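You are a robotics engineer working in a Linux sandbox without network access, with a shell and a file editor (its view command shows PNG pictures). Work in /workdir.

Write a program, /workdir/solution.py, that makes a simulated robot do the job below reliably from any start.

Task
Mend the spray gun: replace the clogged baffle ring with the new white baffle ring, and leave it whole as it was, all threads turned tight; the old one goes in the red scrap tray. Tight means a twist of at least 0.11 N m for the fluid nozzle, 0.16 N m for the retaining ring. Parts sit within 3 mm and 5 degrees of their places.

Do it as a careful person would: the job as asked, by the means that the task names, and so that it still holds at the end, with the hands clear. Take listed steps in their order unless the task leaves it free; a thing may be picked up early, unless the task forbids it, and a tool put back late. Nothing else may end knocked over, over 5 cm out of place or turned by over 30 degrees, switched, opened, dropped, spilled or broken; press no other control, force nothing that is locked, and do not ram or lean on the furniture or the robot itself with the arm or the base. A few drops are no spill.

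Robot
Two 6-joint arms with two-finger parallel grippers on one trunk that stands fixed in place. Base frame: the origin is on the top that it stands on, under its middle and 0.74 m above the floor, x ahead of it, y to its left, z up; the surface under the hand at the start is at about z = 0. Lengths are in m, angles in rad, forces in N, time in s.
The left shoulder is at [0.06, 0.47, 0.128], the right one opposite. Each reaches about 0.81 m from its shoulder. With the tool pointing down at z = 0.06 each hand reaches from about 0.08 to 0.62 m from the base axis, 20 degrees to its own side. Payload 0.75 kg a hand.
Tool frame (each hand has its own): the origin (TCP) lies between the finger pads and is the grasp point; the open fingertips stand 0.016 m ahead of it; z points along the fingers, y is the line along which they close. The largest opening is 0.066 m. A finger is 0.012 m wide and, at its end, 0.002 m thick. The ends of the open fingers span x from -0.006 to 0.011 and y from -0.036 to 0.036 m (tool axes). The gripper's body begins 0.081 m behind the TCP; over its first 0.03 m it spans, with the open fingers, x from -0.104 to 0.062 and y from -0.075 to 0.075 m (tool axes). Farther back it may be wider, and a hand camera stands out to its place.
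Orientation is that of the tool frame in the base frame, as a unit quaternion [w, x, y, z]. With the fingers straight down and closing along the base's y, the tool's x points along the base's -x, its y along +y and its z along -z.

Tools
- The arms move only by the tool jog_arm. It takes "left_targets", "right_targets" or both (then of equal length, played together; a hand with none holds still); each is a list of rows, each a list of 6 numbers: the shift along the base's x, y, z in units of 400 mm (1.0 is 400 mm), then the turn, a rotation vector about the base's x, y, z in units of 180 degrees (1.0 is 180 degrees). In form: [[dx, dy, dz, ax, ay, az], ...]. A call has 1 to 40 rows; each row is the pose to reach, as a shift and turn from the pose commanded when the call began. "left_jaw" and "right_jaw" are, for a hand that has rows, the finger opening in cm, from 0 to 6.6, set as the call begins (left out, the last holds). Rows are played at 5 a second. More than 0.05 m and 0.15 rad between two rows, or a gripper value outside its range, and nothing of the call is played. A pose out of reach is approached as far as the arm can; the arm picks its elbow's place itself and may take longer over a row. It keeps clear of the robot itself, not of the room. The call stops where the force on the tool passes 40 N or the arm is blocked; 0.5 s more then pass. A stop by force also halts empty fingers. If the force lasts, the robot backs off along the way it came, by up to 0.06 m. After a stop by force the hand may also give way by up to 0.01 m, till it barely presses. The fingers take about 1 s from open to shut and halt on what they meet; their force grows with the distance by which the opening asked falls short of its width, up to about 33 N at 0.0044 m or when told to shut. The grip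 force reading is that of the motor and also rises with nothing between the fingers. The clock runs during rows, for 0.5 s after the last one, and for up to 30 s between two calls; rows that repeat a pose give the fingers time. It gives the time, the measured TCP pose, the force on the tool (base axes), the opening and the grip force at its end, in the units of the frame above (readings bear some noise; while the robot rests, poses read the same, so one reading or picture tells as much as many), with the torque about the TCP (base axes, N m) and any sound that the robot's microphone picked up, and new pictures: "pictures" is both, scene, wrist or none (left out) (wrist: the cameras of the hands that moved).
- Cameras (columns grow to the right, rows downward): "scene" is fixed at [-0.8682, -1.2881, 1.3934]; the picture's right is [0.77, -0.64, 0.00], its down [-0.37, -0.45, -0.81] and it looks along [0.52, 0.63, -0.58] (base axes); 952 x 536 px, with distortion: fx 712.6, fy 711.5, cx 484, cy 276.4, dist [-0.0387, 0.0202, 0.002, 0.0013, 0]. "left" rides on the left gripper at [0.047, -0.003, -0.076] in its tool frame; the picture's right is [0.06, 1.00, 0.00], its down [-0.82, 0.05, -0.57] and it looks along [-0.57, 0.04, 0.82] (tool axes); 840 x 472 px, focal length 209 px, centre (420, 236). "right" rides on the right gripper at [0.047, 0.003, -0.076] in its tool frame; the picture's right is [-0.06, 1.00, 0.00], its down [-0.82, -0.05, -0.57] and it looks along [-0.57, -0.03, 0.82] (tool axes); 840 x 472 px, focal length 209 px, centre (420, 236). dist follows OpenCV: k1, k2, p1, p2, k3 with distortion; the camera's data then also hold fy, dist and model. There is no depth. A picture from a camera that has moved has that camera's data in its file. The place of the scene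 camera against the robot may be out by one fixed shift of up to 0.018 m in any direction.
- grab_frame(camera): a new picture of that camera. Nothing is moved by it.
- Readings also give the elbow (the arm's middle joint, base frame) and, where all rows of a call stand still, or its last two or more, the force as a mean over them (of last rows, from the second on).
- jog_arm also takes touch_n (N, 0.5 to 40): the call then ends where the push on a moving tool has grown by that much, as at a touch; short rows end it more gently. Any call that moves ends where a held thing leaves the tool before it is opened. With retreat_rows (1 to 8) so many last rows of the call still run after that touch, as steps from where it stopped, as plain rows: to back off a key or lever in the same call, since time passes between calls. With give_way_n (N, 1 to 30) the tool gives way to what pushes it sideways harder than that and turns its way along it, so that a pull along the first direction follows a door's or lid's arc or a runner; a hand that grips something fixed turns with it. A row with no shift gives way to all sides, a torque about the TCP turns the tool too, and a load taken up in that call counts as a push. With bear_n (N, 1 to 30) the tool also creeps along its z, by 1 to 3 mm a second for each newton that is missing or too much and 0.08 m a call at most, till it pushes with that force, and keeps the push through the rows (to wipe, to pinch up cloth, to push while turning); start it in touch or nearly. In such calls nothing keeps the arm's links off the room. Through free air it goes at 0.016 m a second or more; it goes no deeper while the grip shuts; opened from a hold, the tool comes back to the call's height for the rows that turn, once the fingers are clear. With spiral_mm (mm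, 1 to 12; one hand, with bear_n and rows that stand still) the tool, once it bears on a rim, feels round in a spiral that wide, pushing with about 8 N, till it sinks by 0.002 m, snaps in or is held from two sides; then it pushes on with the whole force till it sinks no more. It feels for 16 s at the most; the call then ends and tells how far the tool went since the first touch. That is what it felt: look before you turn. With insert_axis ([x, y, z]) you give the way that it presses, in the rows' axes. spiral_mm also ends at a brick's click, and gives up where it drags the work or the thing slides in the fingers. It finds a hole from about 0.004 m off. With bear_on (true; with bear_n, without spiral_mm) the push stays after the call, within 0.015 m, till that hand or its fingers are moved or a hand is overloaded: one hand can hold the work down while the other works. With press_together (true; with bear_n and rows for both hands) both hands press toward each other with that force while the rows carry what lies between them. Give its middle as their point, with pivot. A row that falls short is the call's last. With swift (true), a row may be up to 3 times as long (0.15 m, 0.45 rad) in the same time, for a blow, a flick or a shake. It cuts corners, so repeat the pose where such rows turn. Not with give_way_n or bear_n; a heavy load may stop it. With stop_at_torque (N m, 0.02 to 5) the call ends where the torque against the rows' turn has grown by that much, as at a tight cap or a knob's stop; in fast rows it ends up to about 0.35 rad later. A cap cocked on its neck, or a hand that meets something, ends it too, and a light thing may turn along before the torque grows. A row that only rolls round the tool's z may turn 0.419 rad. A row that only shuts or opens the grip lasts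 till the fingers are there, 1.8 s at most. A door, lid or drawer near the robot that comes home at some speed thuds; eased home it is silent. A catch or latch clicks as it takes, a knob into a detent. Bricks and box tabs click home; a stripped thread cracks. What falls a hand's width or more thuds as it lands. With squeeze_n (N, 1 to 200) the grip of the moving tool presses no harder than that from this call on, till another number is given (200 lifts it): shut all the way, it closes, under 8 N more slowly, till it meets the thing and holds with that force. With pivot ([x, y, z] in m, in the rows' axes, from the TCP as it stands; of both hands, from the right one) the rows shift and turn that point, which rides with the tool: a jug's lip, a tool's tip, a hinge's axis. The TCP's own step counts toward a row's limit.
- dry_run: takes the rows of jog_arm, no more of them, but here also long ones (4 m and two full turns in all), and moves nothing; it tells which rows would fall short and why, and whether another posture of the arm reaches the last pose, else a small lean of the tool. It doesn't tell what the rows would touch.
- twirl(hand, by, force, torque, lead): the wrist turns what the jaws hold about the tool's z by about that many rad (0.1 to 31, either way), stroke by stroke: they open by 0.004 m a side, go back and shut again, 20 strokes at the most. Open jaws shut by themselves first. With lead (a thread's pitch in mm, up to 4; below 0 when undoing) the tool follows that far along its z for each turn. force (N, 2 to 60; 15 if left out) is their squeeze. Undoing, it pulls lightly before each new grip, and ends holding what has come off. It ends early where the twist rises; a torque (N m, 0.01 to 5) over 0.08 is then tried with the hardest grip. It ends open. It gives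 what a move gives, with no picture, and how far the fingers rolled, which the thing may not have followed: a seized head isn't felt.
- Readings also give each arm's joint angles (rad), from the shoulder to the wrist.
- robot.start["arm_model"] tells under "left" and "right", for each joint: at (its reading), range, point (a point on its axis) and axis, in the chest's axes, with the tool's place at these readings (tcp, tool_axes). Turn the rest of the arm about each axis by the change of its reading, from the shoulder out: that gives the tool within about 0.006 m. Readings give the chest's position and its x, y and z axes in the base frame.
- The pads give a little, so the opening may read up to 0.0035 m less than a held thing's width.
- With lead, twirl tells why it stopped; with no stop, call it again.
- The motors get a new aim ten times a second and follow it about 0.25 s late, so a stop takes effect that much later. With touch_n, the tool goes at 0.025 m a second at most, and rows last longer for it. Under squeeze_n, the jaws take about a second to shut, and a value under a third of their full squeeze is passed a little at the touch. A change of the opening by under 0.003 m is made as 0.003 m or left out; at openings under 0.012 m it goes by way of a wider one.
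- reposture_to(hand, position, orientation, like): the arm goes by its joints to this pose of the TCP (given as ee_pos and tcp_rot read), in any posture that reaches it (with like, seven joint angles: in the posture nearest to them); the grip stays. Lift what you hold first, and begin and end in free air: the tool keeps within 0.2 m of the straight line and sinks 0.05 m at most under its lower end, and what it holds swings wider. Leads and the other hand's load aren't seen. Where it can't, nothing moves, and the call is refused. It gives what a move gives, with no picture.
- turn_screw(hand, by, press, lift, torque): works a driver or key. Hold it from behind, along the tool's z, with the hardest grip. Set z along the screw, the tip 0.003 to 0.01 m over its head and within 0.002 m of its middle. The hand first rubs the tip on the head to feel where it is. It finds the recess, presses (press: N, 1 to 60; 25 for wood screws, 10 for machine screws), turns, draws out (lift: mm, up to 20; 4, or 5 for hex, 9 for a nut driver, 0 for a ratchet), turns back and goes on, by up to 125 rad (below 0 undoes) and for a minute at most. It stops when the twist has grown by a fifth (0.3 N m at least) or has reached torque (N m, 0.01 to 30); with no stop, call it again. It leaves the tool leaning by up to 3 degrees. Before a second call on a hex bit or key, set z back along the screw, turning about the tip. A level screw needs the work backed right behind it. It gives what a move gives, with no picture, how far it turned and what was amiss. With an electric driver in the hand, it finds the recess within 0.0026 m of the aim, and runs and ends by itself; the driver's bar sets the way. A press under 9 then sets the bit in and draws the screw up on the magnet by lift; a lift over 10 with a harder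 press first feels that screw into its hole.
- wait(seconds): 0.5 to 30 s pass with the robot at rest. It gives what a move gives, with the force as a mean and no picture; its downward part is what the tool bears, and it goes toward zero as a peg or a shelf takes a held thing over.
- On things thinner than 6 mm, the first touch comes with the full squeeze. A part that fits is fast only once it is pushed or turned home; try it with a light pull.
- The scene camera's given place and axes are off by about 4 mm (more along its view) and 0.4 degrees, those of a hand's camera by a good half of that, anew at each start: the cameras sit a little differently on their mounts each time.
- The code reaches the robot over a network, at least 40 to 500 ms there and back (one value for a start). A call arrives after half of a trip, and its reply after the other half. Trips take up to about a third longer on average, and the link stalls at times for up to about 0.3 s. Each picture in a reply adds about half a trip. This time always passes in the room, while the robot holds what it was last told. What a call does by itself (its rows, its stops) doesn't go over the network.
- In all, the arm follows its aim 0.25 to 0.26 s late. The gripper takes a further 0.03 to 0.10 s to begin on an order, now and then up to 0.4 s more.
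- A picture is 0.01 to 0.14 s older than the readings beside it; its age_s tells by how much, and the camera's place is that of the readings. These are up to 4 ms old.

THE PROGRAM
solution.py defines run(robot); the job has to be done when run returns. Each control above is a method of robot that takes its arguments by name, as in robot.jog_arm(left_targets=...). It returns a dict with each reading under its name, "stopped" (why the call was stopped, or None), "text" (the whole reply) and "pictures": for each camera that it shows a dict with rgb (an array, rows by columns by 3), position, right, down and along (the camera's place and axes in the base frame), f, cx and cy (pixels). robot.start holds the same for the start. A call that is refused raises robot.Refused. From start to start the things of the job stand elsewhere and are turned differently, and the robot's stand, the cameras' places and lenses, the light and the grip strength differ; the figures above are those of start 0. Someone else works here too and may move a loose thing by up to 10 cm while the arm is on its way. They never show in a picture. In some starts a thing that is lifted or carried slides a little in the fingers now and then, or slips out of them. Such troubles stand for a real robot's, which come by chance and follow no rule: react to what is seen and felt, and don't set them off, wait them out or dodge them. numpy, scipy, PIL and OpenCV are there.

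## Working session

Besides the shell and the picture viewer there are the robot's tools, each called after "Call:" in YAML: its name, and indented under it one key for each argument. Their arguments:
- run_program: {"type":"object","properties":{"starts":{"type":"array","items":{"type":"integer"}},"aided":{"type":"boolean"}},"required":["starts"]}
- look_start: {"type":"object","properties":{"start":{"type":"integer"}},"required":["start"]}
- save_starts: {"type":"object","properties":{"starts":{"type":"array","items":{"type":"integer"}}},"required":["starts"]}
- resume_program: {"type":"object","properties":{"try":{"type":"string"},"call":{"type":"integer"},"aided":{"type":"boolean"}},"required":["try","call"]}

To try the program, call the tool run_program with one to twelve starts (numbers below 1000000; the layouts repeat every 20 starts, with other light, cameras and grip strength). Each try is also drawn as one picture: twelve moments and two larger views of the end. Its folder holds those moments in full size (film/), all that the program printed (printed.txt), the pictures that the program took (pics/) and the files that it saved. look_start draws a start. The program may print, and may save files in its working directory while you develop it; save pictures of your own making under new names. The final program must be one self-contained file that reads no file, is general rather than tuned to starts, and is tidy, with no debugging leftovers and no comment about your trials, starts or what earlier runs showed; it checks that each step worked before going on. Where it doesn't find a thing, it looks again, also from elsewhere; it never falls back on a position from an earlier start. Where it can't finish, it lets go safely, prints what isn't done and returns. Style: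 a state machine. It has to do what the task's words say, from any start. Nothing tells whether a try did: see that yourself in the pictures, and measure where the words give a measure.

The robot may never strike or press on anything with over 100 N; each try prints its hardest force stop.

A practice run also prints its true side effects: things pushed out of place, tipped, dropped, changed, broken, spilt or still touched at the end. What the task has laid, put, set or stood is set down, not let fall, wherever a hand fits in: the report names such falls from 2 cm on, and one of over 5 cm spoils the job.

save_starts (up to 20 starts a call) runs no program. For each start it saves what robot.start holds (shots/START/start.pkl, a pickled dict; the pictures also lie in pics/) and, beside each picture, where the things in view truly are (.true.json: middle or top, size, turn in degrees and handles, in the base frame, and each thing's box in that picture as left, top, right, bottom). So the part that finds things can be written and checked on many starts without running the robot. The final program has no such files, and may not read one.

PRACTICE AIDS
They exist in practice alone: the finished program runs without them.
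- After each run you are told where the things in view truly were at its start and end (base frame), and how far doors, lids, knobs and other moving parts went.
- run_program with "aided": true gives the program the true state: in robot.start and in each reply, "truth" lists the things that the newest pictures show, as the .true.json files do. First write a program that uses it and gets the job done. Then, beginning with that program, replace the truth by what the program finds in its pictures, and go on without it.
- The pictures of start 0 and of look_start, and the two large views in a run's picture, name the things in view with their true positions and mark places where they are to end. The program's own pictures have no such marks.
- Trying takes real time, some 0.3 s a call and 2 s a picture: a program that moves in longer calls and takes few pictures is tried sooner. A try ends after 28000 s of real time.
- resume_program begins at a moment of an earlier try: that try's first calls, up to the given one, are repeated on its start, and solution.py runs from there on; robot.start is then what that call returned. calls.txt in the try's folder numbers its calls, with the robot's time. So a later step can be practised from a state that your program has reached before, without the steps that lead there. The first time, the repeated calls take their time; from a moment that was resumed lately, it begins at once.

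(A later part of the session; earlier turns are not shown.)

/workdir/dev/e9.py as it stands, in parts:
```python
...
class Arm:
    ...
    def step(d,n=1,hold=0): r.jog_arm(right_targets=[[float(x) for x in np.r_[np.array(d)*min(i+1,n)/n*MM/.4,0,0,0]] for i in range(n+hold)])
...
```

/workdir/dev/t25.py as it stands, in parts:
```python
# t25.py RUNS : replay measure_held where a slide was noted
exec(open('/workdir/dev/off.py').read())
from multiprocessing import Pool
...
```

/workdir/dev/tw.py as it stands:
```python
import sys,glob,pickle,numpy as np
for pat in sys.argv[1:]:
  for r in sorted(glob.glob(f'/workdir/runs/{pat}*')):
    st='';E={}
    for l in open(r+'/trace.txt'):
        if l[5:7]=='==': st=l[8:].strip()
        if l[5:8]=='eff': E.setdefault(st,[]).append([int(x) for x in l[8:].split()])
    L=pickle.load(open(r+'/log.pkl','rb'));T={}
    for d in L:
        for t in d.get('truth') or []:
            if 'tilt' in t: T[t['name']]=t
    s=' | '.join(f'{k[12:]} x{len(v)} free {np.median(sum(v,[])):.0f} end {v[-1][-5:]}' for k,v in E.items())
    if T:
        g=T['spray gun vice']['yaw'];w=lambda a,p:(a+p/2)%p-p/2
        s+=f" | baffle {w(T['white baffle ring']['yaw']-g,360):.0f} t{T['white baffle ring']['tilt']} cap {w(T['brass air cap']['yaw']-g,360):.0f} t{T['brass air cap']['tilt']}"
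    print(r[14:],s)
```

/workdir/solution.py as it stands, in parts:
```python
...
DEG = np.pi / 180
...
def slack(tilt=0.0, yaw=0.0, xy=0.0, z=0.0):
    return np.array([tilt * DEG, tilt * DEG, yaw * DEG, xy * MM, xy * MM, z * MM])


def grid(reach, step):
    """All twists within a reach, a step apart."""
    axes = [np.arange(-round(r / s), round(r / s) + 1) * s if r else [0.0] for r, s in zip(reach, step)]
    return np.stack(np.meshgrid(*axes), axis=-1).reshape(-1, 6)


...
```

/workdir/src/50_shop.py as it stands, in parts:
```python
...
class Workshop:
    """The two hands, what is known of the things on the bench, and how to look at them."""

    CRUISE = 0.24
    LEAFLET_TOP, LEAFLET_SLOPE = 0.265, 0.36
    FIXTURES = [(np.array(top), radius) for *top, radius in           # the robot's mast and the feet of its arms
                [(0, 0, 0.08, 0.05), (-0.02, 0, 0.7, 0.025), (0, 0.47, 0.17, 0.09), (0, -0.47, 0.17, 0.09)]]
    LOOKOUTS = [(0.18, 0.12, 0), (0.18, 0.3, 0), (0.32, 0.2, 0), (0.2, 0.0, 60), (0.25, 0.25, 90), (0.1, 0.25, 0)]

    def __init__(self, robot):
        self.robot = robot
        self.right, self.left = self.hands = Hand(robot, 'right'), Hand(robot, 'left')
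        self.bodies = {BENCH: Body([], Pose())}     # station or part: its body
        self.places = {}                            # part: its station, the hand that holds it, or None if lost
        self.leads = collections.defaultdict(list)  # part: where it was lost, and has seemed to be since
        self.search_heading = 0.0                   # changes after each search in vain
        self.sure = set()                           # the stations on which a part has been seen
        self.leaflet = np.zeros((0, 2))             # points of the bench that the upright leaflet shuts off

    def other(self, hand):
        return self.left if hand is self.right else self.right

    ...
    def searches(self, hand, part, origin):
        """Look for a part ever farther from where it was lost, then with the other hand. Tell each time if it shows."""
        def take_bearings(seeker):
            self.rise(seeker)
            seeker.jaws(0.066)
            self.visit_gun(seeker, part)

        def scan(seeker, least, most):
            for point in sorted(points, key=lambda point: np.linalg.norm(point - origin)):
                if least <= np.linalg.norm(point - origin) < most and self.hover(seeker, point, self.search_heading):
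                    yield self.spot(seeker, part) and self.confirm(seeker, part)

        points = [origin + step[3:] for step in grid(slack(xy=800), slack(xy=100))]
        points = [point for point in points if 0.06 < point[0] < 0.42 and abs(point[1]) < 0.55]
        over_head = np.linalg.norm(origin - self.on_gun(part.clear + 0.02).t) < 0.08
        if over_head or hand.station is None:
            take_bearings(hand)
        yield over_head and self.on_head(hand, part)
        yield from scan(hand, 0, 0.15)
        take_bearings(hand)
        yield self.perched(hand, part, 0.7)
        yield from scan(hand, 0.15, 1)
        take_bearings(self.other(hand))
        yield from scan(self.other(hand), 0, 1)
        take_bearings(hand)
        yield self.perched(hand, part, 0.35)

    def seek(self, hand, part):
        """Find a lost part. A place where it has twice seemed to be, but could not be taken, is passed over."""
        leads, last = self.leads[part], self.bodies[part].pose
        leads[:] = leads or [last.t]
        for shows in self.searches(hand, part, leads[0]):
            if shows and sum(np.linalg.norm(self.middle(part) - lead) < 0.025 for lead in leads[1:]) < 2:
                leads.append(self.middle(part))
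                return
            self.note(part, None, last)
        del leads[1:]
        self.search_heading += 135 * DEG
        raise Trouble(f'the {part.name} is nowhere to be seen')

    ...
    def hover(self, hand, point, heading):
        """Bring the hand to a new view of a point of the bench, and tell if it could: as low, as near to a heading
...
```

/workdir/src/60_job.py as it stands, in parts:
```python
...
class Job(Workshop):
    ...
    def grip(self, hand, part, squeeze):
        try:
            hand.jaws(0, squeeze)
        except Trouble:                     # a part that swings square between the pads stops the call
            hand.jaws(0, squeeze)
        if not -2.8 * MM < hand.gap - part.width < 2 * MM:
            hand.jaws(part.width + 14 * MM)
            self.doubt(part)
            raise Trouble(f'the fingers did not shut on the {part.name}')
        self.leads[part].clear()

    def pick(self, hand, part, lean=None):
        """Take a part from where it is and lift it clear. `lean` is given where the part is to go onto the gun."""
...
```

```bash
cd /workdir; python3 dev/t26.py 065; python3 dev/tw.py 065; grep -n -A45 '== scrap the old baffle' runs/065_start5110/trace.txt | cut -c1-220 | head -120; cat dev/dr.py
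```

```text
065_start5019  | nozzle tips  5.0 z154 yaw   32 drag  -1 [-2 -3 9 7 14 15 16 22 20] | g ring tips  7.3 z137 yaw   39 drag   0 [13 15 18 22 22 24 25 31 31]
065_start5101  | nozzle tips  7.6 z154 yaw   35 drag  -1 [7 5 5 8 8 21 21 27 31] | g ring tips  7.8 z137 yaw   38 drag   0 [3 9 16 22 24 28 29 31 36]
065_start5103  | nozzle tips  4.6 z154 yaw   55 drag  -1 [0 0 7 11 13 15 15 24 26] | g ring tips  5.2 z137 yaw -110 drag   0 [17 19 21 24 25 29 31 32 36]
065_start5106  | nozzle tips  5.1 z154 yaw    5 drag  -1 [-2 -1 1 5 14 16 17 24 24] | g ring tips  5.2 z137 yaw   31 drag   0 [7 8 14 14 19 23 23 28 30]
065_start5108  | nozzle tips  4.8 z154 yaw  161 drag  -1 [7 6 3 0 10 5 16 20 24] | g ring tips  7.2 z137 yaw -132 drag   0 [16 18 23 24 27 31 31 34 36]
065_start5112  | nozzle tips  3.4 z154 yaw  -82 drag  -1 [7 6 9 16 19 20 21 29 33] | g ring tips  4.2 z137 yaw -127 drag   0 [9 12 22 26 29 31 29 34 35]
065_start5119  | nozzle tips  4.9 z154 yaw   29 drag   0 [1 -3 -3 -2 9 12 15 19 18] | g ring tips  6.6 z137 yaw   37 drag   0 [11 17 16 22 23 25 24 25 48]
065_start5019 nozzle x4 free 1 end [14, 15, 16, 22, 20] | ring x4 free 2 end [22, 24, 25, 31, 31] | baffle 0 t0 cap 0 t0
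065_start5101 nozzle x4 free 5 end [8, 21, 21, 27, 31] | ring x4 free 8 end [24, 28, 29, 31, 36] | baffle 0 t0 cap -1 t0
065_start5103 nozzle x4 free 2 end [13, 15, 15, 24, 26] | ring x4 free 7 end [25, 29, 31, 32, 36] | baffle -1 t0 cap -2 t0
065_start5106 nozzle x4 free 2 end [14, 16, 17, 24, 24] | ring x4 free 1 end [19, 23, 23, 28, 30] | baffle 0 t0 cap 1 t0
065_start5108 nozzle x4 free 3 end [10, 5, 16, 20, 24] | ring x4 free 6 end [27, 31, 31, 34, 36] | baffle 0 t0 cap -1 t0
065_start5110  | baffle 33 t0 cap 90 t0
065_start5112 nozzle x4 free 6 end [19, 20, 21, 29, 33] | ring x4 free 7 end [29, 31, 29, 34, 35] | baffle 0 t0 cap -1 t0
065_start5119 nozzle x4 free 1 end [9, 12, 15, 19, 18] | ring x4 free 0 end [23, 25, 24, 25, 48] | baffle 0 t0 cap 0 t0
102: 290 == scrap the old baffle
103- 295 l sight spray gun True [ 238.6 -147. ] -109 err[-1.9  2.9  0.1  0.   0.   1. ] rel[  0.4  -1.1 204.9] h135 
104- 297 l look16 True rel[  1.8  -3.2 200.2] h135 GUN42/50 NEC14/16 OLD103/112 | ring[  0.1   0.1 144.4] y-0.1 true [ 239. -148.] z145 y-106 t0
105- 303 l look8 True rel[ -4.6  -8.4 181.7] h135 GUN32/46 NEC15/16 OLD95/105 | ring[  0.1   0.2 144.5] y-0.1 true [ 239. -148.] z145 y-106 t0
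106- 305 l look8 True rel[ -4.8  -8.4 171.1] h135 GUN31/43 NEC15/16 OLD92/106 | ring[  0.1   0.1 144.7] y-0.1 true [ 239. -148.] z145 y-106 t0
107- 308 l look8 True rel[ -4.1  -8.4 163. ] h135 GUN30/40 NEC16/16 OLD92/108 | ring[  0.    0.1 145. ] y-0.2 true [ 239. -148.] z145 y-106 t0
108- 309 grip clogged baffle ring 31.9
109- 319 l sight scrap tray True [266.9 224.4] 107 err[ 0.5 -0.3 -0.   0.   0.   0.7] rel[-12.2   2.5 201.6] h15  | held[-11.9  -4.5 180.2] tl[ 0.3 39.2] in[-5.6  0.  21.8] 0/0 true [264. 210.] z166 y119 t42
110- 320 TROUBLE scrap the old baffle : the left arm was stopped: stopped in row 5 (left hand): the held thing left
111- 320 Setback: the left arm was stopped: stopped in row 5 (left hand): the held thing left the tool; the commanded pose is now the measured one
112: 326 == scrap the old baffle
113- 330 l sight spray gun True [ 239.7 -144.2] -108 err[-1.1  2.5  0.1  0.   0.   0.8] rel[  5.7  -1.  204.5] h135 
114- 336 l spot clogged baffle ring False [268.1 220.  115.3] t20 a-158 rel[270.7 220.8  98.8] h0 OLD7/48
115- 341 l spot clogged baffle ring False [268.1 220.  115.3] t20 a-158 rel[169.2 219.9  98.2] h0 OLD11/27
116- 346 l spot clogged baffle ring False [268.1 220.  115.3] t20 a-158 rel[268.6 122.1 101.6] h-0 OLD5/38
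117- 351 l spot clogged baffle ring False [268.1 220.  115.3] t20 a-158 rel[271.1 321.2  98.8] h0 OLD6/42
118- 356 l spot clogged baffle ring False [268.1 220.  115.3] t20 a-158 rel[369.3 218.1 100.3] h-0 OLD0/45
119- 361 l spot clogged baffle ring False [268.1 220.  115.3] t20 a-158 rel[169.5 121.1 100.8] h0 OLD10/29
120- 366 l spot clogged baffle ring False [268.1 220.  115.3] t20 a-158 rel[167.7 319.3 102.1] h0 OLD6/32
121- 371 l spot clogged baffle ring False [268.1 220.  115.3] t20 a-158 rel[368.9 121.9 101.7] h90 OLD0/46
122- 376 l spot clogged baffle ring False [268.1 220.  115.3] t20 a-158 rel[368.4 322.  100.3] h0 OLD0/46
123- 381 l sight spray gun True [ 229.1 -148.8] -109 err[-2.2  5.4  0.   0.   0.   1.9] rel[  2.4   1.2 200.8] h135 
124- 383 l look16  rel[  7.4  -9.  198.2] h135 GUN30/53 NEC12/64
125- 386 l look16  rel[ 29.6 -49.7 223.3] h135 GUN23/33 NEC33/42
126- 389 l look16  rel[-49.3   0.1 220.2] h136 GUN40/68 NEC14/54
127- 390 perched clogged baffle ring False [ 229.1 -149.3  145.7] t34 a139  7s
128- 396 l spot clogged baffle ring False [268.1 220.  115.3] t20 a-158 rel[269.3 419.3 101.2] h-0 OLD34/45
129- 401 l spot clogged baffle ring False [268.1 220.  115.3] t20 a-158 rel[ 70.4 218.5  95.2] h0 OLD4/16
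130- 406 l spot clogged baffle ring False [268.1 220.  115.3] t20 a-158 rel[268.4  21.4  92.1] h-90 OLD2/4
131- 411 l spot clogged baffle ring False [268.1 220.  115.3] t20 a-158 rel[171.5 418.2 103.7] h0 OLD13/47
132- 416 l spot clogged baffle ring False [268.1 220.  115.3] t20 a-158 rel[371.8 420.5 101.2] h-0 OLD31/46
133- 421 l spot clogged baffle ring False [268.1 220.  115.3] t20 a-158 rel[ 70.7 121.  100.3] h-0 OLD0/16
134- 426 l spot clogged baffle ring False [268.1 220.  115.3] t20 a-158 rel[ 70.3 280.3 102.9] h0 OLD7/47
135- 431 l spot clogged baffle ring False [268.1 220.  115.3] t20 a-158 rel[169.5  19.7  98.3] h-0 OLD11/40
136- 436 l spot clogged baffle ring False [268.1 220.  115.3] t20 a-158 rel[328.3  59.6  97.4] h45 OLD0/46
137- 441 l spot clogged baffle ring False [268.1 220.  115.3] t20 a-158 rel[191.  421.3 104.3] h90 OLD4/9
138- 446 l spot clogged baffle ring False [268.1 220.  115.3] t20 a-158 rel[70.  61.5 97.1] h-0 OLD2/46
139- 451 l spot clogged baffle ring False [268.1 220.  115.3] t20 a-158 rel[228.9  -1.1 151.8] h0 OLD7/9
140- 456 l spot clogged baffle ring False [268.1 220.  115.3] t20 a-158 rel[269.5 401.5 100. ] h0 OLD11/33
141- 461 l spot clogged baffle ring False [268.1 220.  115.3] t20 a-158 rel[167.7   2.   99.1] h0 OLD4/36
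142- 466 l spot clogged baffle ring False [268.1 220.  115.3] t20 a-158 rel[169.3 401.2 104.7] h0 OLD9/46
143- 471 l spot clogged baffle ring False [268.1 220.  115.3] t20 a-158 rel[366.9 400.2 101.2] h-0 OLD7/46
144- 476 l spot clogged baffle ring False [268.1 220.  115.3] t20 a-158 rel[108.6 -38.   91.4] h0 OLD12/26
145- 482 r sight spray gun True [ 239.9 -146.2] -109 err[-0.   1.1 -0.   0.   0.  -1.3] rel[  6.2  -0.5 206.2] h165 
146- 487 r spot clogged baffle ring False [268.1 220.  115.3] t20 a-158 rel[170.4   1.7  99.6] h-0 OLD13/46
147- 492 r spot clogged baffle ring False [268.1 220.  115.3] t20 a-158 rel[188.3  19.   91.2] h90 OLD4/37
148- 497 r spot clogged baffle ring False [268.1 220.  115.3] t20 a-158 rel[168.9  22.2  95.4] h0 OLD0/45
149- 503 r spot clogged baffle ring False [268.1 220.  115.3] t20 a-158 rel[331.6 -58.6 103.5] h180 OLD7/28
150- 509 r spot clogged baffle ring False [268.1 220.  115.3] t20 a-158 rel[110.   21.4  98.5] h-0 OLD0/46
151- 514 r spot clogged baffle ring False [268.1 220.  115.3] t20 a-158 rel[268.4 -78.1 160.9] h45 
152- 519 r spot clogged baffle ring False [268.1 220.  115.3] t20 a-158 rel[171.3 -80.1 101.9] h-0 OLD0/18
153- 524 r spot clogged baffle ring False [268.1 220.  115.3] t20 a-158 rel[ 328.9 -117.4   99.9] h-45 OLD2/20
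154- 529 r spot clogged baffle ring False [268.1 220.  115.3] t20 a-158 rel[ 72.  -80.2 101.6] h-0 OLD4/47
155- 534 r spot clogged baffle ring False [268.1 220.  115.3] t20 a-158 rel[ 309.2 -216.8  101.2] h0 OLD1/34
156- 539 r spot clogged baffle ring False [268.1 220.  115.3] t20 a-158 rel[ 168.1 -219.    98.4] h0 OLD2/57
157- 544 r spot clogged baffle ring False [268.1 220.  115.3] t20 a-158 rel[ 328.6 -219.6  100. ] h-45 OLD3/45
--
183: 647 == scrap the old baffle
184- 651 l sight spray gun True [ 239.7 -143.6] -109 err[-0.9  2.6  0.1  0.   0.   0.1] rel[  6.9  -2.2 197.5] h135 
185- 657 l spot clogged baffle ring False [ 240.  -146.3  150.9] t174 a105 rel[268.  221.7  99.9] h0 OLD9/48
186- 662 l spot clogged baffle ring False [ 240.  -146.3  150.9] t174 a105 rel[166.7 222.2 100.9] h-0 OLD10/25
187- 667 l spot clogged baffle ring False [ 240.  -146.3  150.9] t174 a105 rel[268.4 121.8 101.2] h-0 OLD6/39
188- 672 l spot clogged baffle ring False [ 240.  -146.3  150.9] t174 a105 rel[269.4 323.  100.4] h0 OLD7/42
189- 677 l spot clogged baffle ring False [ 240.  -146.3  150.9] t174 a105 rel[367.7 221.2  99.1] h-0 OLD7/55
190- 682 l spot clogged baffle ring False [ 240.  -146.3  150.9] t174 a105 rel[171.8 119.9 101.8] h0 OLD1/38
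191- 687 l spot clogged baffle ring False [ 240.  -146.3  150.9] t174 a105 rel[166.4 321.5  98.1] h0 OLD2/45
192- 692 l spot clogged baffle ring False [ 240.  -146.3  150.9] t174 a105 rel[369.9 121.5 101. ] h90 OLD0/24
193- 697 l spot clogged baffle ring False [ 240.  -146.3  150.9] t174 a105 rel[370.7 323.4 100.7] h0 OLD5/39
194- 702 l sight spray gun True [ 233.  -146.6] -108 err[-1.9  4.6  0.   0.   0.   1.7] rel[  6.2  -1.1 195.8] h135 
195- 704 l look16  rel[  8.   -8.6 197.1] h135 GUN39/75 NEC18/64
196- 707 l look16  rel[ 34.1 -53.6 215.1] h135 GUN27/38 NEC44/49
197- 710 l look16  rel[-44.5  -3.6 209.5] h135 GUN55/67 NEC46/54
198- 711 perched clogged baffle ring False [ 233.  -146.6  145.7] t34 a139  8s
199- 717 l spot clogged baffle ring False [ 240.  -146.3  150.9] t174 a105 rel[270.6 423.3 101.7] h1 OLD32/46
200- 722 l spot clogged baffle ring False [ 240.  -146.3  150.9] t174 a105 rel[ 68.5 221.   94.4] h0 OLD9/46
201- 727 l spot clogged baffle ring False [ 240.  -146.3  150.9] t174 a105 rel[269.   19.7  99.3] h90 OLD3/42
202- 732 l spot clogged baffle ring False [ 240.  -146.3  150.9] t174 a105 rel[169.  422.9 105.8] h0 OLD18/32
203- 737 l spot clogged baffle ring False [ 240.  -146.3  150.9] t174 a105 rel[364.  421.7  98. ] h0 OLD33/46
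204- 742 l spot clogged baffle ring False [ 240.  -146.3  150.9] t174 a105 rel[ 68.5 120.7 100.4] h-0 OLD5/49
205- 747 l spot clogged baffle ring False [ 240.  -146.3  150.9] t174 a105 rel[ 69.2 283.4  98.3] h0 OLD3/17
206- 752 l spot clogged baffle ring False [ 240.  -146.3  150.9] t174 a105 rel[167.9  21.4  95.1] h0 OLD2/24
207- 757 l spot clogged baffle ring False [ 240.  -146.3  150.9] t174 a105 rel[328.8  63.1  99. ] h45 OLD1/45
208- 762 l spot clogged baffle ring False [ 240.  -146.3  150.9] t174 a105 rel[187.4 421.8 104.8] h90 OLD6/15
209- 767 l spot clogged baffle ring False [ 240.  -146.3  150.9] t174 a105 rel[66.  61.3 97.9] h-0 OLD3/40
210- 772 l spot clogged baffle ring False [ 240.  -146.3  150.9] t174 a105 rel[270.6   1.8 150.7] h-0 OLD1/7
211- 777 l spot clogged baffle ring False [ 240.  -146.3  150.9] t174 a105 rel[263.6 406.1  99.1] h0 OLD18/36
212- 782 l spot clogged baffle ring False [ 240.  -146.3  150.9] t174 a105 rel[166.1   1.4  99.6] h0 OLD1/13
213- 787 l spot clogged baffle ring False [ 240.  -146.3  150.9] t174 a105 rel[166.  402.8 105.6] h-0 OLD10/49
214- 792 l spot clogged baffle ring False [ 240.  -146.3  150.9] t174 a105 rel[364.3 403.7  99.4] h0 OLD7/45
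215- 797 l spot clogged baffle ring False [ 240.  -146.3  150.9] t174 a105 rel[108.5 -41.9  86.7] h0 OLD6/22
216- 803 r sight spray gun True [ 239.9 -145.5] -109 err[ 0.2  1.  -0.   0.   0.  -0.4] rel[  8.5   0.3 202.3] h165 
217- 808 r spot clogged baffle ring False [ 240.  -146.3  150.9] t174 a105 rel[167.4   2.1  98.1] h-0 OLD4/46
218- 813 r spot clogged baffle ring False [ 240.  -146.3  150.9] t174 a105 rel[187.4  22.7  98.1] h90 OLD4/37
219- 818 r spot clogged baffle ring False [ 240.  -146.3  150.9] t174 a105 rel[170.3  19.1  97.2] h-0 OLD12/20
220- 824 r spot clogged baffle ring False [ 240.  -146.3  150.9] t174 a105 rel[330.6 -61.4 100.7] h180 OLD3/28
221- 830 r spot clogged baffle ring False [ 240.  -146.3  150.9] t174 a105 rel[108.5  24.3  99.9] h-0 OLD0/43
222- 835 r spot clogged baffle ring False [ 240.  -146.3  150.9] t174 a105 rel[268.4 -79.7 159. ] h45 
223- 840 r spot clogged baffle ring False [ 240.  -146.3  150.9] t174 a105 rel[169.7 -77.8 100.1] h0 OLD7/46
224- 845 r spot clogged baffle ring False [ 240.  -146.3  150.9] t174 a105 rel[368.  -77.3 155.9] h-45 OLD9/18
225- 850 r spot clogged baffle ring False [ 240.  -146.3  150.9] t174 a105 rel[ 69.2 -80.7 101.1] h0 OLD7/29
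226- 855 r spot clogged baffle ring False [ 240.  -146.3  150.9] t174 a105 rel[ 309.7 -218.6  100.4] h0 OLD3/35
227- 860 r spot clogged baffle ring False [ 240.  -146.3  150.9] t174 a105 rel[ 170.8 -218.8  103.1] h-0 OLD0/18
228- 865 r spot clogged baffle ring False [ 240.  -146.3  150.9] t174 a105 rel[ 327.5 -217.5  100.1] h-45 OLD2/44
--
251: 955 == scrap the old baffle
252- 959 l sight spray gun True [ 238.2 -146.7] -109 err[-1.7  3.1  0.   0.   0.   1.2] rel[  2.9  -3.9 198.8] h135 
253- 965 l spot clogged baffle ring False [ 240.5 -145.7  152.2] t30 a41 rel[263.8 223.8 101.2] h0 OLD11/34
254- 970 l spot clogged baffle ring False [ 240.5 -145.7  152.2] t30 a41 rel[165.7 225.6 103.2] h1 OLD8/23
255- 975 l spot clogged baffle ring False [ 240.5 -145.7  152.2] t30 a41 rel[268.3 123.  100.8] h0 OLD8/42
256- 980 l spot clogged baffle ring False [ 240.5 -145.7  152.2] t30 a41 rel[266.5 324.   98.3] h0 OLD1/46
257- 985 l spot clogged baffle ring False [ 240.5 -145.7  152.2] t30 a41 rel[370.4 220.5  98.7] h0 OLD10/42
258- 990 l spot clogged baffle ring False [ 240.5 -145.7  152.2] t30 a41 rel[166.6 122.9 102.7] h-0 OLD4/38
259- 995 l spot clogged baffle ring False [ 240.5 -145.7  152.2] t30 a41 rel[164.7 321.6  99.8] h-0 OLD9/25
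260-1000 l spot clogged baffle ring False [ 240.5 -145.7  152.2] t30 a41 rel[370.1 123.3 101.2] h90 OLD2/47
261-1005 l spot clogged baffle ring False [ 240.5 -145.7  152.2] t30 a41 rel[365.6 322.4 102.2] h-0 OLD5/39
262-1010 l sight spray gun True [ 230.  -149.1] -108 err[-2.2  5.3  0.   0.   0.   2.4] rel[  4.6  -0.3 191.5] h135 
263-1012 l look16  rel[  9.7 -10.6 186.4] h135 GUN31/59 NEC19/64
264-1015 l look16  rel[ 30.2 -51.9 217.1] h135 GUN26/40 NEC44/49
265-1018 l look16  rel[-48.2  -4.5 202.1] h135 GUN50/66 NEC40/50
266-1019 perched clogged baffle ring False [ 230.  -149.1  145.7] t34 a139  8s
# dr.py RUN... : drops, slips and troubles, in short
import sys,glob,re
for r in sorted(sum([glob.glob(f'/workdir/runs/{p}*/trace.txt') for p in sys.argv[1:]],[])):
    print('#',r.split('/')[-2]);sp=[]
    for l in open(r):
        l=re.sub(r'\s+',' ',l).replace('[ ','[')
        if ' spot ' in l: sp.append('T' if ' True ' in l else '.');last=l
        elif re.search('DROP|TROUBLE|perched|Not done|mended|SLIPPED',l) and 'dropped' not in l:
            if sp: print('     spots',''.join(sp),re.sub(r' rel.*','',last)[:110]);sp=[]
            print(' ',l[:170])
```

View /workdir/runs/065_start5110/film.png

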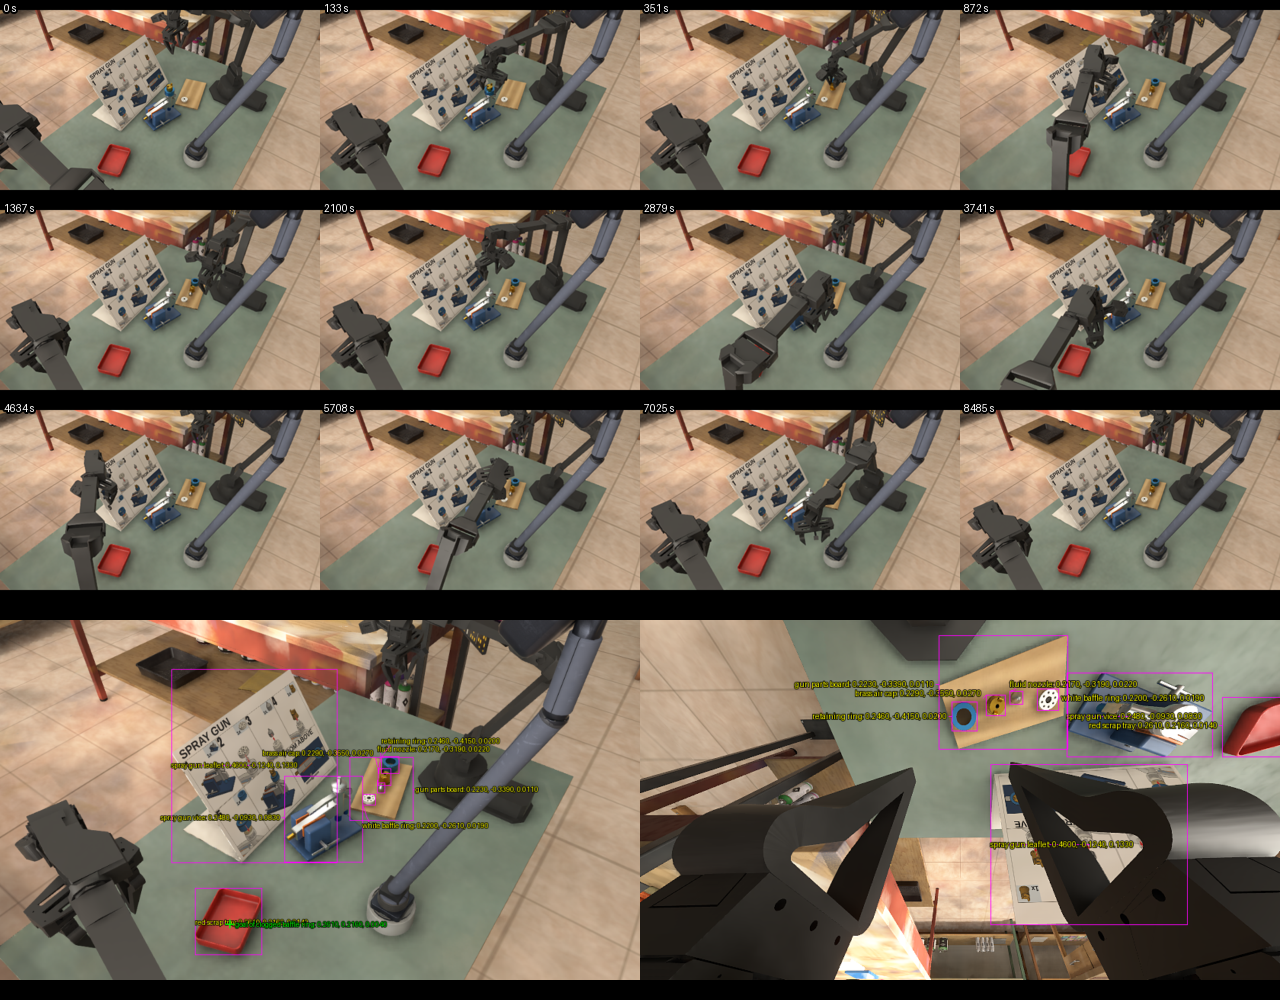

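```bash
cd /workdir; for f in runs/0[3-6]*/; do t=$f/trace.txt; [ -f $t ] || t=$f/printed.txt; [ -f $t ] || continue; n=$(grep -c 'Setback: .*nowhere to be seen' $t); if [ $n -gt 0 ]; then echo "$f nowhere=$n setbacks=$(grep -c 'Setback' $t) $(grep -o 'mended\|Not done' $t | tail -1)"; fi; done; grep 'Setback' runs/065_start5110/trace.txt; grep -l 'floor' runs/*/printed.txt 2>/dev/null | head; ls runs/065_start5110; grep -n 'perched\|== \|Setback' runs/065_start5110/trace.txt | sed -n 8,80p | cut -c1-140
```

```text
runs/043_start1015/ nowhere=6 setbacks=7 Not done
runs/043_start1021/ nowhere=6 setbacks=7 Not done
runs/047_start2016/ nowhere=1 setbacks=5 
runs/053_start2022/ nowhere=8 setbacks=14 Not done
runs/053_start2028/ nowhere=2 setbacks=9 Not done
runs/061_start4014/ nowhere=1 setbacks=9 Not done
runs/065_start5110/ nowhere=2 setbacks=9 Not done
 320 Setback: the left arm was stopped: stopped in row 5 (left hand): the held thing left the tool; the commanded pose is now the measured one
 642 Setback: the fingers did not shut on the clogged baffle ring
 951 Setback: the left arm cannot reach [ 0.2 -0.1  0.2]
1248 Setback: the clogged baffle ring is nowhere to be seen
1583 Setback: the fingers did not shut on the clogged baffle ring
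1908 Setback: the fingers did not shut on the clogged baffle ring
2218 Setback: the clogged baffle ring is nowhere to be seen
2530 Setback: the left hand does not get over the spray gun
2852 Setback: the fingers did not shut on the clogged baffle ring
calls.txt
film
film.png
log.pkl
marks.pkl
pics
printed.txt
solution.py
trace.txt
111: 320 Setback: the left arm was stopped: stopped in row 5 (left hand): the held thing left the tool; the commanded pose is now the measur
112: 326 == scrap the old baffle
127: 390 perched clogged baffle ring False [ 229.1 -149.3  145.7] t34 a139  7s
174: 619 perched clogged baffle ring True [ 238.5 -146.5  149.6] t171 a139  8s
182: 642 Setback: the fingers did not shut on the clogged baffle ring
183: 647 == scrap the old baffle
198: 711 perched clogged baffle ring False [ 233.  -146.6  145.7] t34 a139  8s
245: 940 perched clogged baffle ring True [ 238.7 -146.7  148.7] t34 a74  7s
250: 951 Setback: the left arm cannot reach [ 0.2 -0.1  0.2]
251: 955 == scrap the old baffle
266:1019 perched clogged baffle ring False [ 230.  -149.1  145.7] t34 a139  8s
313:1248 perched clogged baffle ring True [ 240.3 -145.2  149.4] t147 a-141  7s
315:1248 Setback: the clogged baffle ring is nowhere to be seen
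316:1253 == scrap the old baffle
331:1317 perched clogged baffle ring False [ 238.4 -144.8  149. ] t26 a69  8s
379:1557 perched clogged baffle ring True [ 236.7 -147.1  149.7] t34 a74  8s
387:1583 Setback: the fingers did not shut on the clogged baffle ring
388:1588 == scrap the old baffle
403:1653 perched clogged baffle ring False [ 237.1 -146.4  144.7] t165 a-39  9s
450:1888 perched clogged baffle ring True [ 237.4 -147.2  145.7] t165 a167  8s
458:1908 Setback: the fingers did not shut on the clogged baffle ring
459:1913 == scrap the old baffle
474:1978 perched clogged baffle ring False [ 238.5 -146.1  145.7] t165 a64  8s
522:2218 perched clogged baffle ring True [ 238.5 -147.2  145.7] t165 a-39  8s
524:2218 Setback: the clogged baffle ring is nowhere to be seen
525:2223 == scrap the old baffle
540:2285 perched clogged baffle ring False [ 239.2 -143.   145.7] t165 a-90  9s
587:2517 perched clogged baffle ring True [ 234.1 -148.7  145.7] t165 a116  8s
595:2530 Setback: the left hand does not get over the spray gun
596:2534 == scrap the old baffle
611:2597 perched clogged baffle ring False [ 217.9 -142.3  144.7] t165 a-39  9s
659:2830 perched clogged baffle ring True [ 243.8 -153.7  148.7] t34 a41  8s
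667:2852 Setback: the fingers did not shut on the clogged baffle ring
```

```bash
cd /workdir; sed -n 168,290p src/50_shop.py
```

```text
            body.slack, body.prior = slack(), None
            tool, body.pose = (closer, body.pose) if seen else (tool, before)
            self.sure |= {station} if seen else set()
        hand.error = tool.twist_from(hand.read)
        if reaches is not FINE:
            hand.bearing = hand.error
        return seen

    @staticmethod
    def centre_head(view, tool, mount, head, wide):
        """The vice alone leaves the tilt in doubt: swing the tool about its foot till the head fits too."""
        for reach, step, span in [(slack(7, z=6), slack(0.4, z=3), 2)] * wide + [(slack(1.2), slack(0.2), 1)]:
            twist, score = view.search(tool @ mount, head, reach, step, span=span)
            if score > 0.2:
                tool = head[0].pose @ head[0].pose.nudged(twist).inv() @ tool
        return tool

    def aim_at(self, view, camera, part, others, fine):
        """Give a part its slack, and bring its outline close to where the picture shows it."""
        body = self.bodies[part]
        turn = bool(part.period or part.on_side(body.pose)) * (6 if fine else 21)
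        if self.places[part] is GUN:
            body.pose = body.prior = Pose.upright(*self.on_gun(max(body.pose.t[2], part.home - MM)).t, body.pose.yaw)
            body.slack = slack(0.5, turn, 0.2, 0.7 if fine else 2)
            reach = slack(0, turn, 0.5, 1.5 if fine else 6)
        else:
            body.slack = slack(0, turn, 3, 0.3)
            reach = slack(0, turn, 2 if fine else 10, 0)
        twist, _ = view.search(camera, [body], reach, slack(1, 3, 0.5, 0.5), others)
        body.pose = body.pose.nudged(twist)
        if not fine:
            body.pose = self.vary(view, camera, part, body.pose, others)
        if body.prior:
            body.prior = Pose.upright(*body.prior.t, body.pose.yaw)
        elif abs(body.pose.tilt - part.posture(body.pose)) > 5 * DEG:
            body.slack = slack(3, turn, 3, 1.5)

    def variants(self, part, pose):
        """A part's pose, and others that look much like it: turned about its axis, or leaning on an edge."""
        if part.on_side(pose):
            return [pose]
        poses = [pose] + [pose @ Pose.upright(0, 0, 0, yaw) for yaw in np.arange(30, part.period / DEG - 20, 30) * DEG]
        point = pose(part.middle)
        z = self.support(point)[1]
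        if point[2] < 0.05 and any(self.support(point + out)[1] > z for out in circle(12) * (part.radius + 4 * MM)):
            flat = part.settled(pose, z)
            poses += [flat] + [part.resting(rot(axis * 16 * DEG) @ flat.R, np.r_[point[:2], z]) for axis in circle(8)]
        return poses

    def vary(self, view, camera, part, pose, others):
        """The variant of a part's pose that fits a picture best."""
        options = []
        for variant in self.variants(part, pose):
            reach = slack(0, 15 * bool(part.period), 1 + 30 * np.linalg.norm(variant.R[:, 2] - pose.R[:, 2]))
            twist, score = view.search(camera, [part.body(variant)], reach, slack(1, 3, 0.7), others)
            options.append((score, pose) if variant is pose else (score - 0.04, variant.nudged(twist)))
        return max(options, key=lambda option: option[0])[1]

    @staticmethod
    def vouch(view, camera, part, body):
        """The shiny nozzle mirrors the bench, which makes its edges faint: there its grey cone counts too."""
        if part is NOZZLE and body.pose.t[2] < 0.05:
            weight, radius = (8, 20 * MM) if part.on_side(body.pose) else (20, 10 * MM)
            cone, around = body.pose(UP * 21 * MM) + circle(24) * 2 * MM, body.pose(UP * 13 * MM) + circle(24) * radius
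            body.support += weight * (view.island(camera, cone, around) - 0.4)

    def watch(self, hand, part, reaches=MEDIUM):
        """Look, and insist on seeing the part."""
        if not self.look(hand, part, reaches) and not self.look(hand, part, COARSE):
            self.doubt(part)
            raise Trouble(f'the {part.name} is not where it was')

    def doubt(self, part):
        """Note that a part was missed. On the gun, that may happen once before it counts as lost."""
        if self.places[part] is not GUN or self.leads[part]:
            self.places[part] = None
        self.leads[part] = self.leads[part] or [self.bodies[part].pose.t]

    def spot(self, hand, part, near=False):
        """Search the bench under the camera for a part, or just near to where it was, and note how it lies."""
        view, camera, guesses, fits = hand.view(), hand.camera, {tilt: [] for tilt in part.postures}, []
        scenery = [self.bodies[GUN].shadow()]
        self.cover_known(view, camera, part)
        centre = self.middle(part) if near else (camera.t + hand.pose.t) / 2
        for tile in grid(slack(xy=30 if near else 150), slack(xy=30)):
            point = centre + tile[3:]
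            point[2] = self.support(point)[1]
            for R in part.turns():
                body = part.body(part.resting(R, point))
                twist, score = view.search(camera, [body], slack(xy=16), slack(xy=2), scenery, span=1.5)
                guesses[part.posture(body.pose)].append((score, R, point + twist[3:]))
        guesses[0] += [(score, np.eye(3), point) for score, _, point in guesses.get(180 * DEG, [])]
        for candidates in guesses.values():
            taken = []
            for _, R, point in sorted(candidates, key=lambda guess: -guess[0]):
                if len(taken) == 6:
                    break
                if self.plausible(part, point) and sum(np.linalg.norm(point - other) < 6 * MM for other in taken) < 2:
                    taken.append(point)
                    body = part.body(part.resting(R, np.r_[point[:2], self.support(point)[1]]))
                    turn = 20 * bool(part.period or part.on_side(body.pose))
                    twist, _ = view.search(camera, [body], slack(0, turn, 4), slack(1, 5, 0.8), scenery)
                    body.pose = self.vary(view, camera, part, body.pose.nudged(twist), scenery)
                    body.slack = slack(0, turn / 4, 3, 3)
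                    view.fit(hand.pose, hand.mount, slack(), [body] + scenery, FINE)
                    self.vouch(view, camera, part, body)
                    green = view.share(camera, 'paint', body.pose(part.middle + circle(24) * 0.7 * part.radius))
                    if body.seen(0.5 * part.contrast, 24) and (part is not OLD_BAFFLE or green > 0.04):
                        as_before = 3 * near * body.pose.R[:, 2] @ self.bodies[part].pose.R[:, 2]
                        fits.append((body.support - 0.4 * part.contrast * body.edges + as_before, body.pose))
        if fits:
            pose = max(fits, key=lambda fit: fit[0])[1]
            place, z = self.support(pose(part.middle))
            ray, level = pose(part.middle) - camera.t, part.resting(pose.R, UP * z)(part.middle)[2]
            self.note(part, place, pose.shifted(ray * ((level - camera.t[2]) / ray[2] - 1)))
        return bool(fits)

    def plausible(self, part, point):
        """Whether a part can have come to lie at a point of the bench. Only scrap gets near the tray's walls."""
        by_tray = (abs(self.bodies[TRAY].pose.inv()(point)) < TRAY.solids[0].high + 8 * MM)[:2].all()
        return (0 < point[0] < 0.5 and abs(point[1]) < 0.6 and self.clearance(part, point, 0) > -8 * MM
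                and (part is OLD_BAFFLE or not by_tray))
```

```bash
cd /workdir; python3 - <<'E'
import sys;sys.path.insert(0,'/workdir/dev');from sub import sub
sub('src/50_shop.py',
("""    CRUISE = 0.24
""","""    CRUISE = 0.24
    SWEEPS = 3                                      # the whole bench is searched this often for a lost part
"""),
("        self.search_heading = 0.0                   # changes after each search in vain\n",
 "        self.sweeps = collections.Counter()         # part: how often all the bench was searched for it in vain\n"),
("if least <= np.linalg.norm(point - origin) < most and self.hover(seeker, point, self.search_heading):",
 "if least <= np.linalg.norm(point - origin) < most and self.hover(seeker, point, heading):"),
("""        points = [origin + step[3:] for step in grid(slack(xy=800), slack(xy=100))]
""","""        if self.sweeps[part] >= self.SWEEPS:
            return
        heading = self.sweeps[part] * 135 * DEG
        points = [origin + step[3:] for step in grid(slack(xy=800), slack(xy=100))]
"""),
("""        yield from scan(self.other(hand), 0, 1)
""","""        yield from scan(self.other(hand), 0, 1)
        self.sweeps[part] += 1
"""),
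("        self.search_heading += 135 * DEG\n",""))
sub('src/60_job.py',
("""        self.leads[part].clear()
""","""        self.leads[part].clear()
        self.sweeps[part] = 0
"""))
E
grep -n search_heading src/* dev/h2.py; awk 'length>120' src/*; cat src/[1-6]* > solution.py; python3 -m py_compile solution.py; python3 -m pyflakes solution.py 2>&1 | head; rm -rf src_066; cp -r src src_066; sed -n 1,40p solution.py; grep -n 'print(\|open(\|pickle\|truth\|import ' solution.py
```

```text
dev/h2.py:49:    o[0].__dict__.setdefault('search_heading',0.0);o[0].__dict__.setdefault('leads',collections.defaultdict(list));o[0].__dict__.setdefault('leaflet',np.zeros((0,2)));o[0].__dict__.setdefault('sure',{GUN,BOARD})
python3.13: No module named pyflakes
"""Mend the spray gun: take its head apart, change the baffle ring and put the head together again.

Each hand finds the things by laying models of them on its own camera's pictures, and corrects its pose
by the same fit. The job is the state machine STATES, at the end of the file.
"""

import collections
import itertools

import cv2
import numpy as np
from scipy.spatial import ConvexHull
from scipy.spatial.transform import Rotation

MM = 0.001
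DEG = np.pi / 180
UP = np.array([0.0, 0.0, 1.0])
HEADINGS = np.arange(0, 360, 15) * DEG


# ---------------------------------------------------------------- geometry

def rot(vector):
    return Rotation.from_rotvec(vector).as_matrix()


def rotvec(matrix):
    return Rotation.from_matrix(matrix).as_rotvec()


def unit(vector):
    return vector / (np.linalg.norm(vector, axis=-1, keepdims=True) + 1e-12)


def ramp(x, low, high):
    return np.clip((x - low) / (high - low), 0, 1)


def wrap(angle, period=2 * np.pi):
    return (angle + period / 2) % period - period / 2
7:import collections
8:import itertools
10:import cv2
11:import numpy as np
12:from scipy.spatial import ConvexHull
13:from scipy.spatial.transform import Rotation
2006:                print(f'Setback: {trouble}')
2066:            print('Not done:', ', '.join(undone))
2068:    print('The spray gun is mended.')
```

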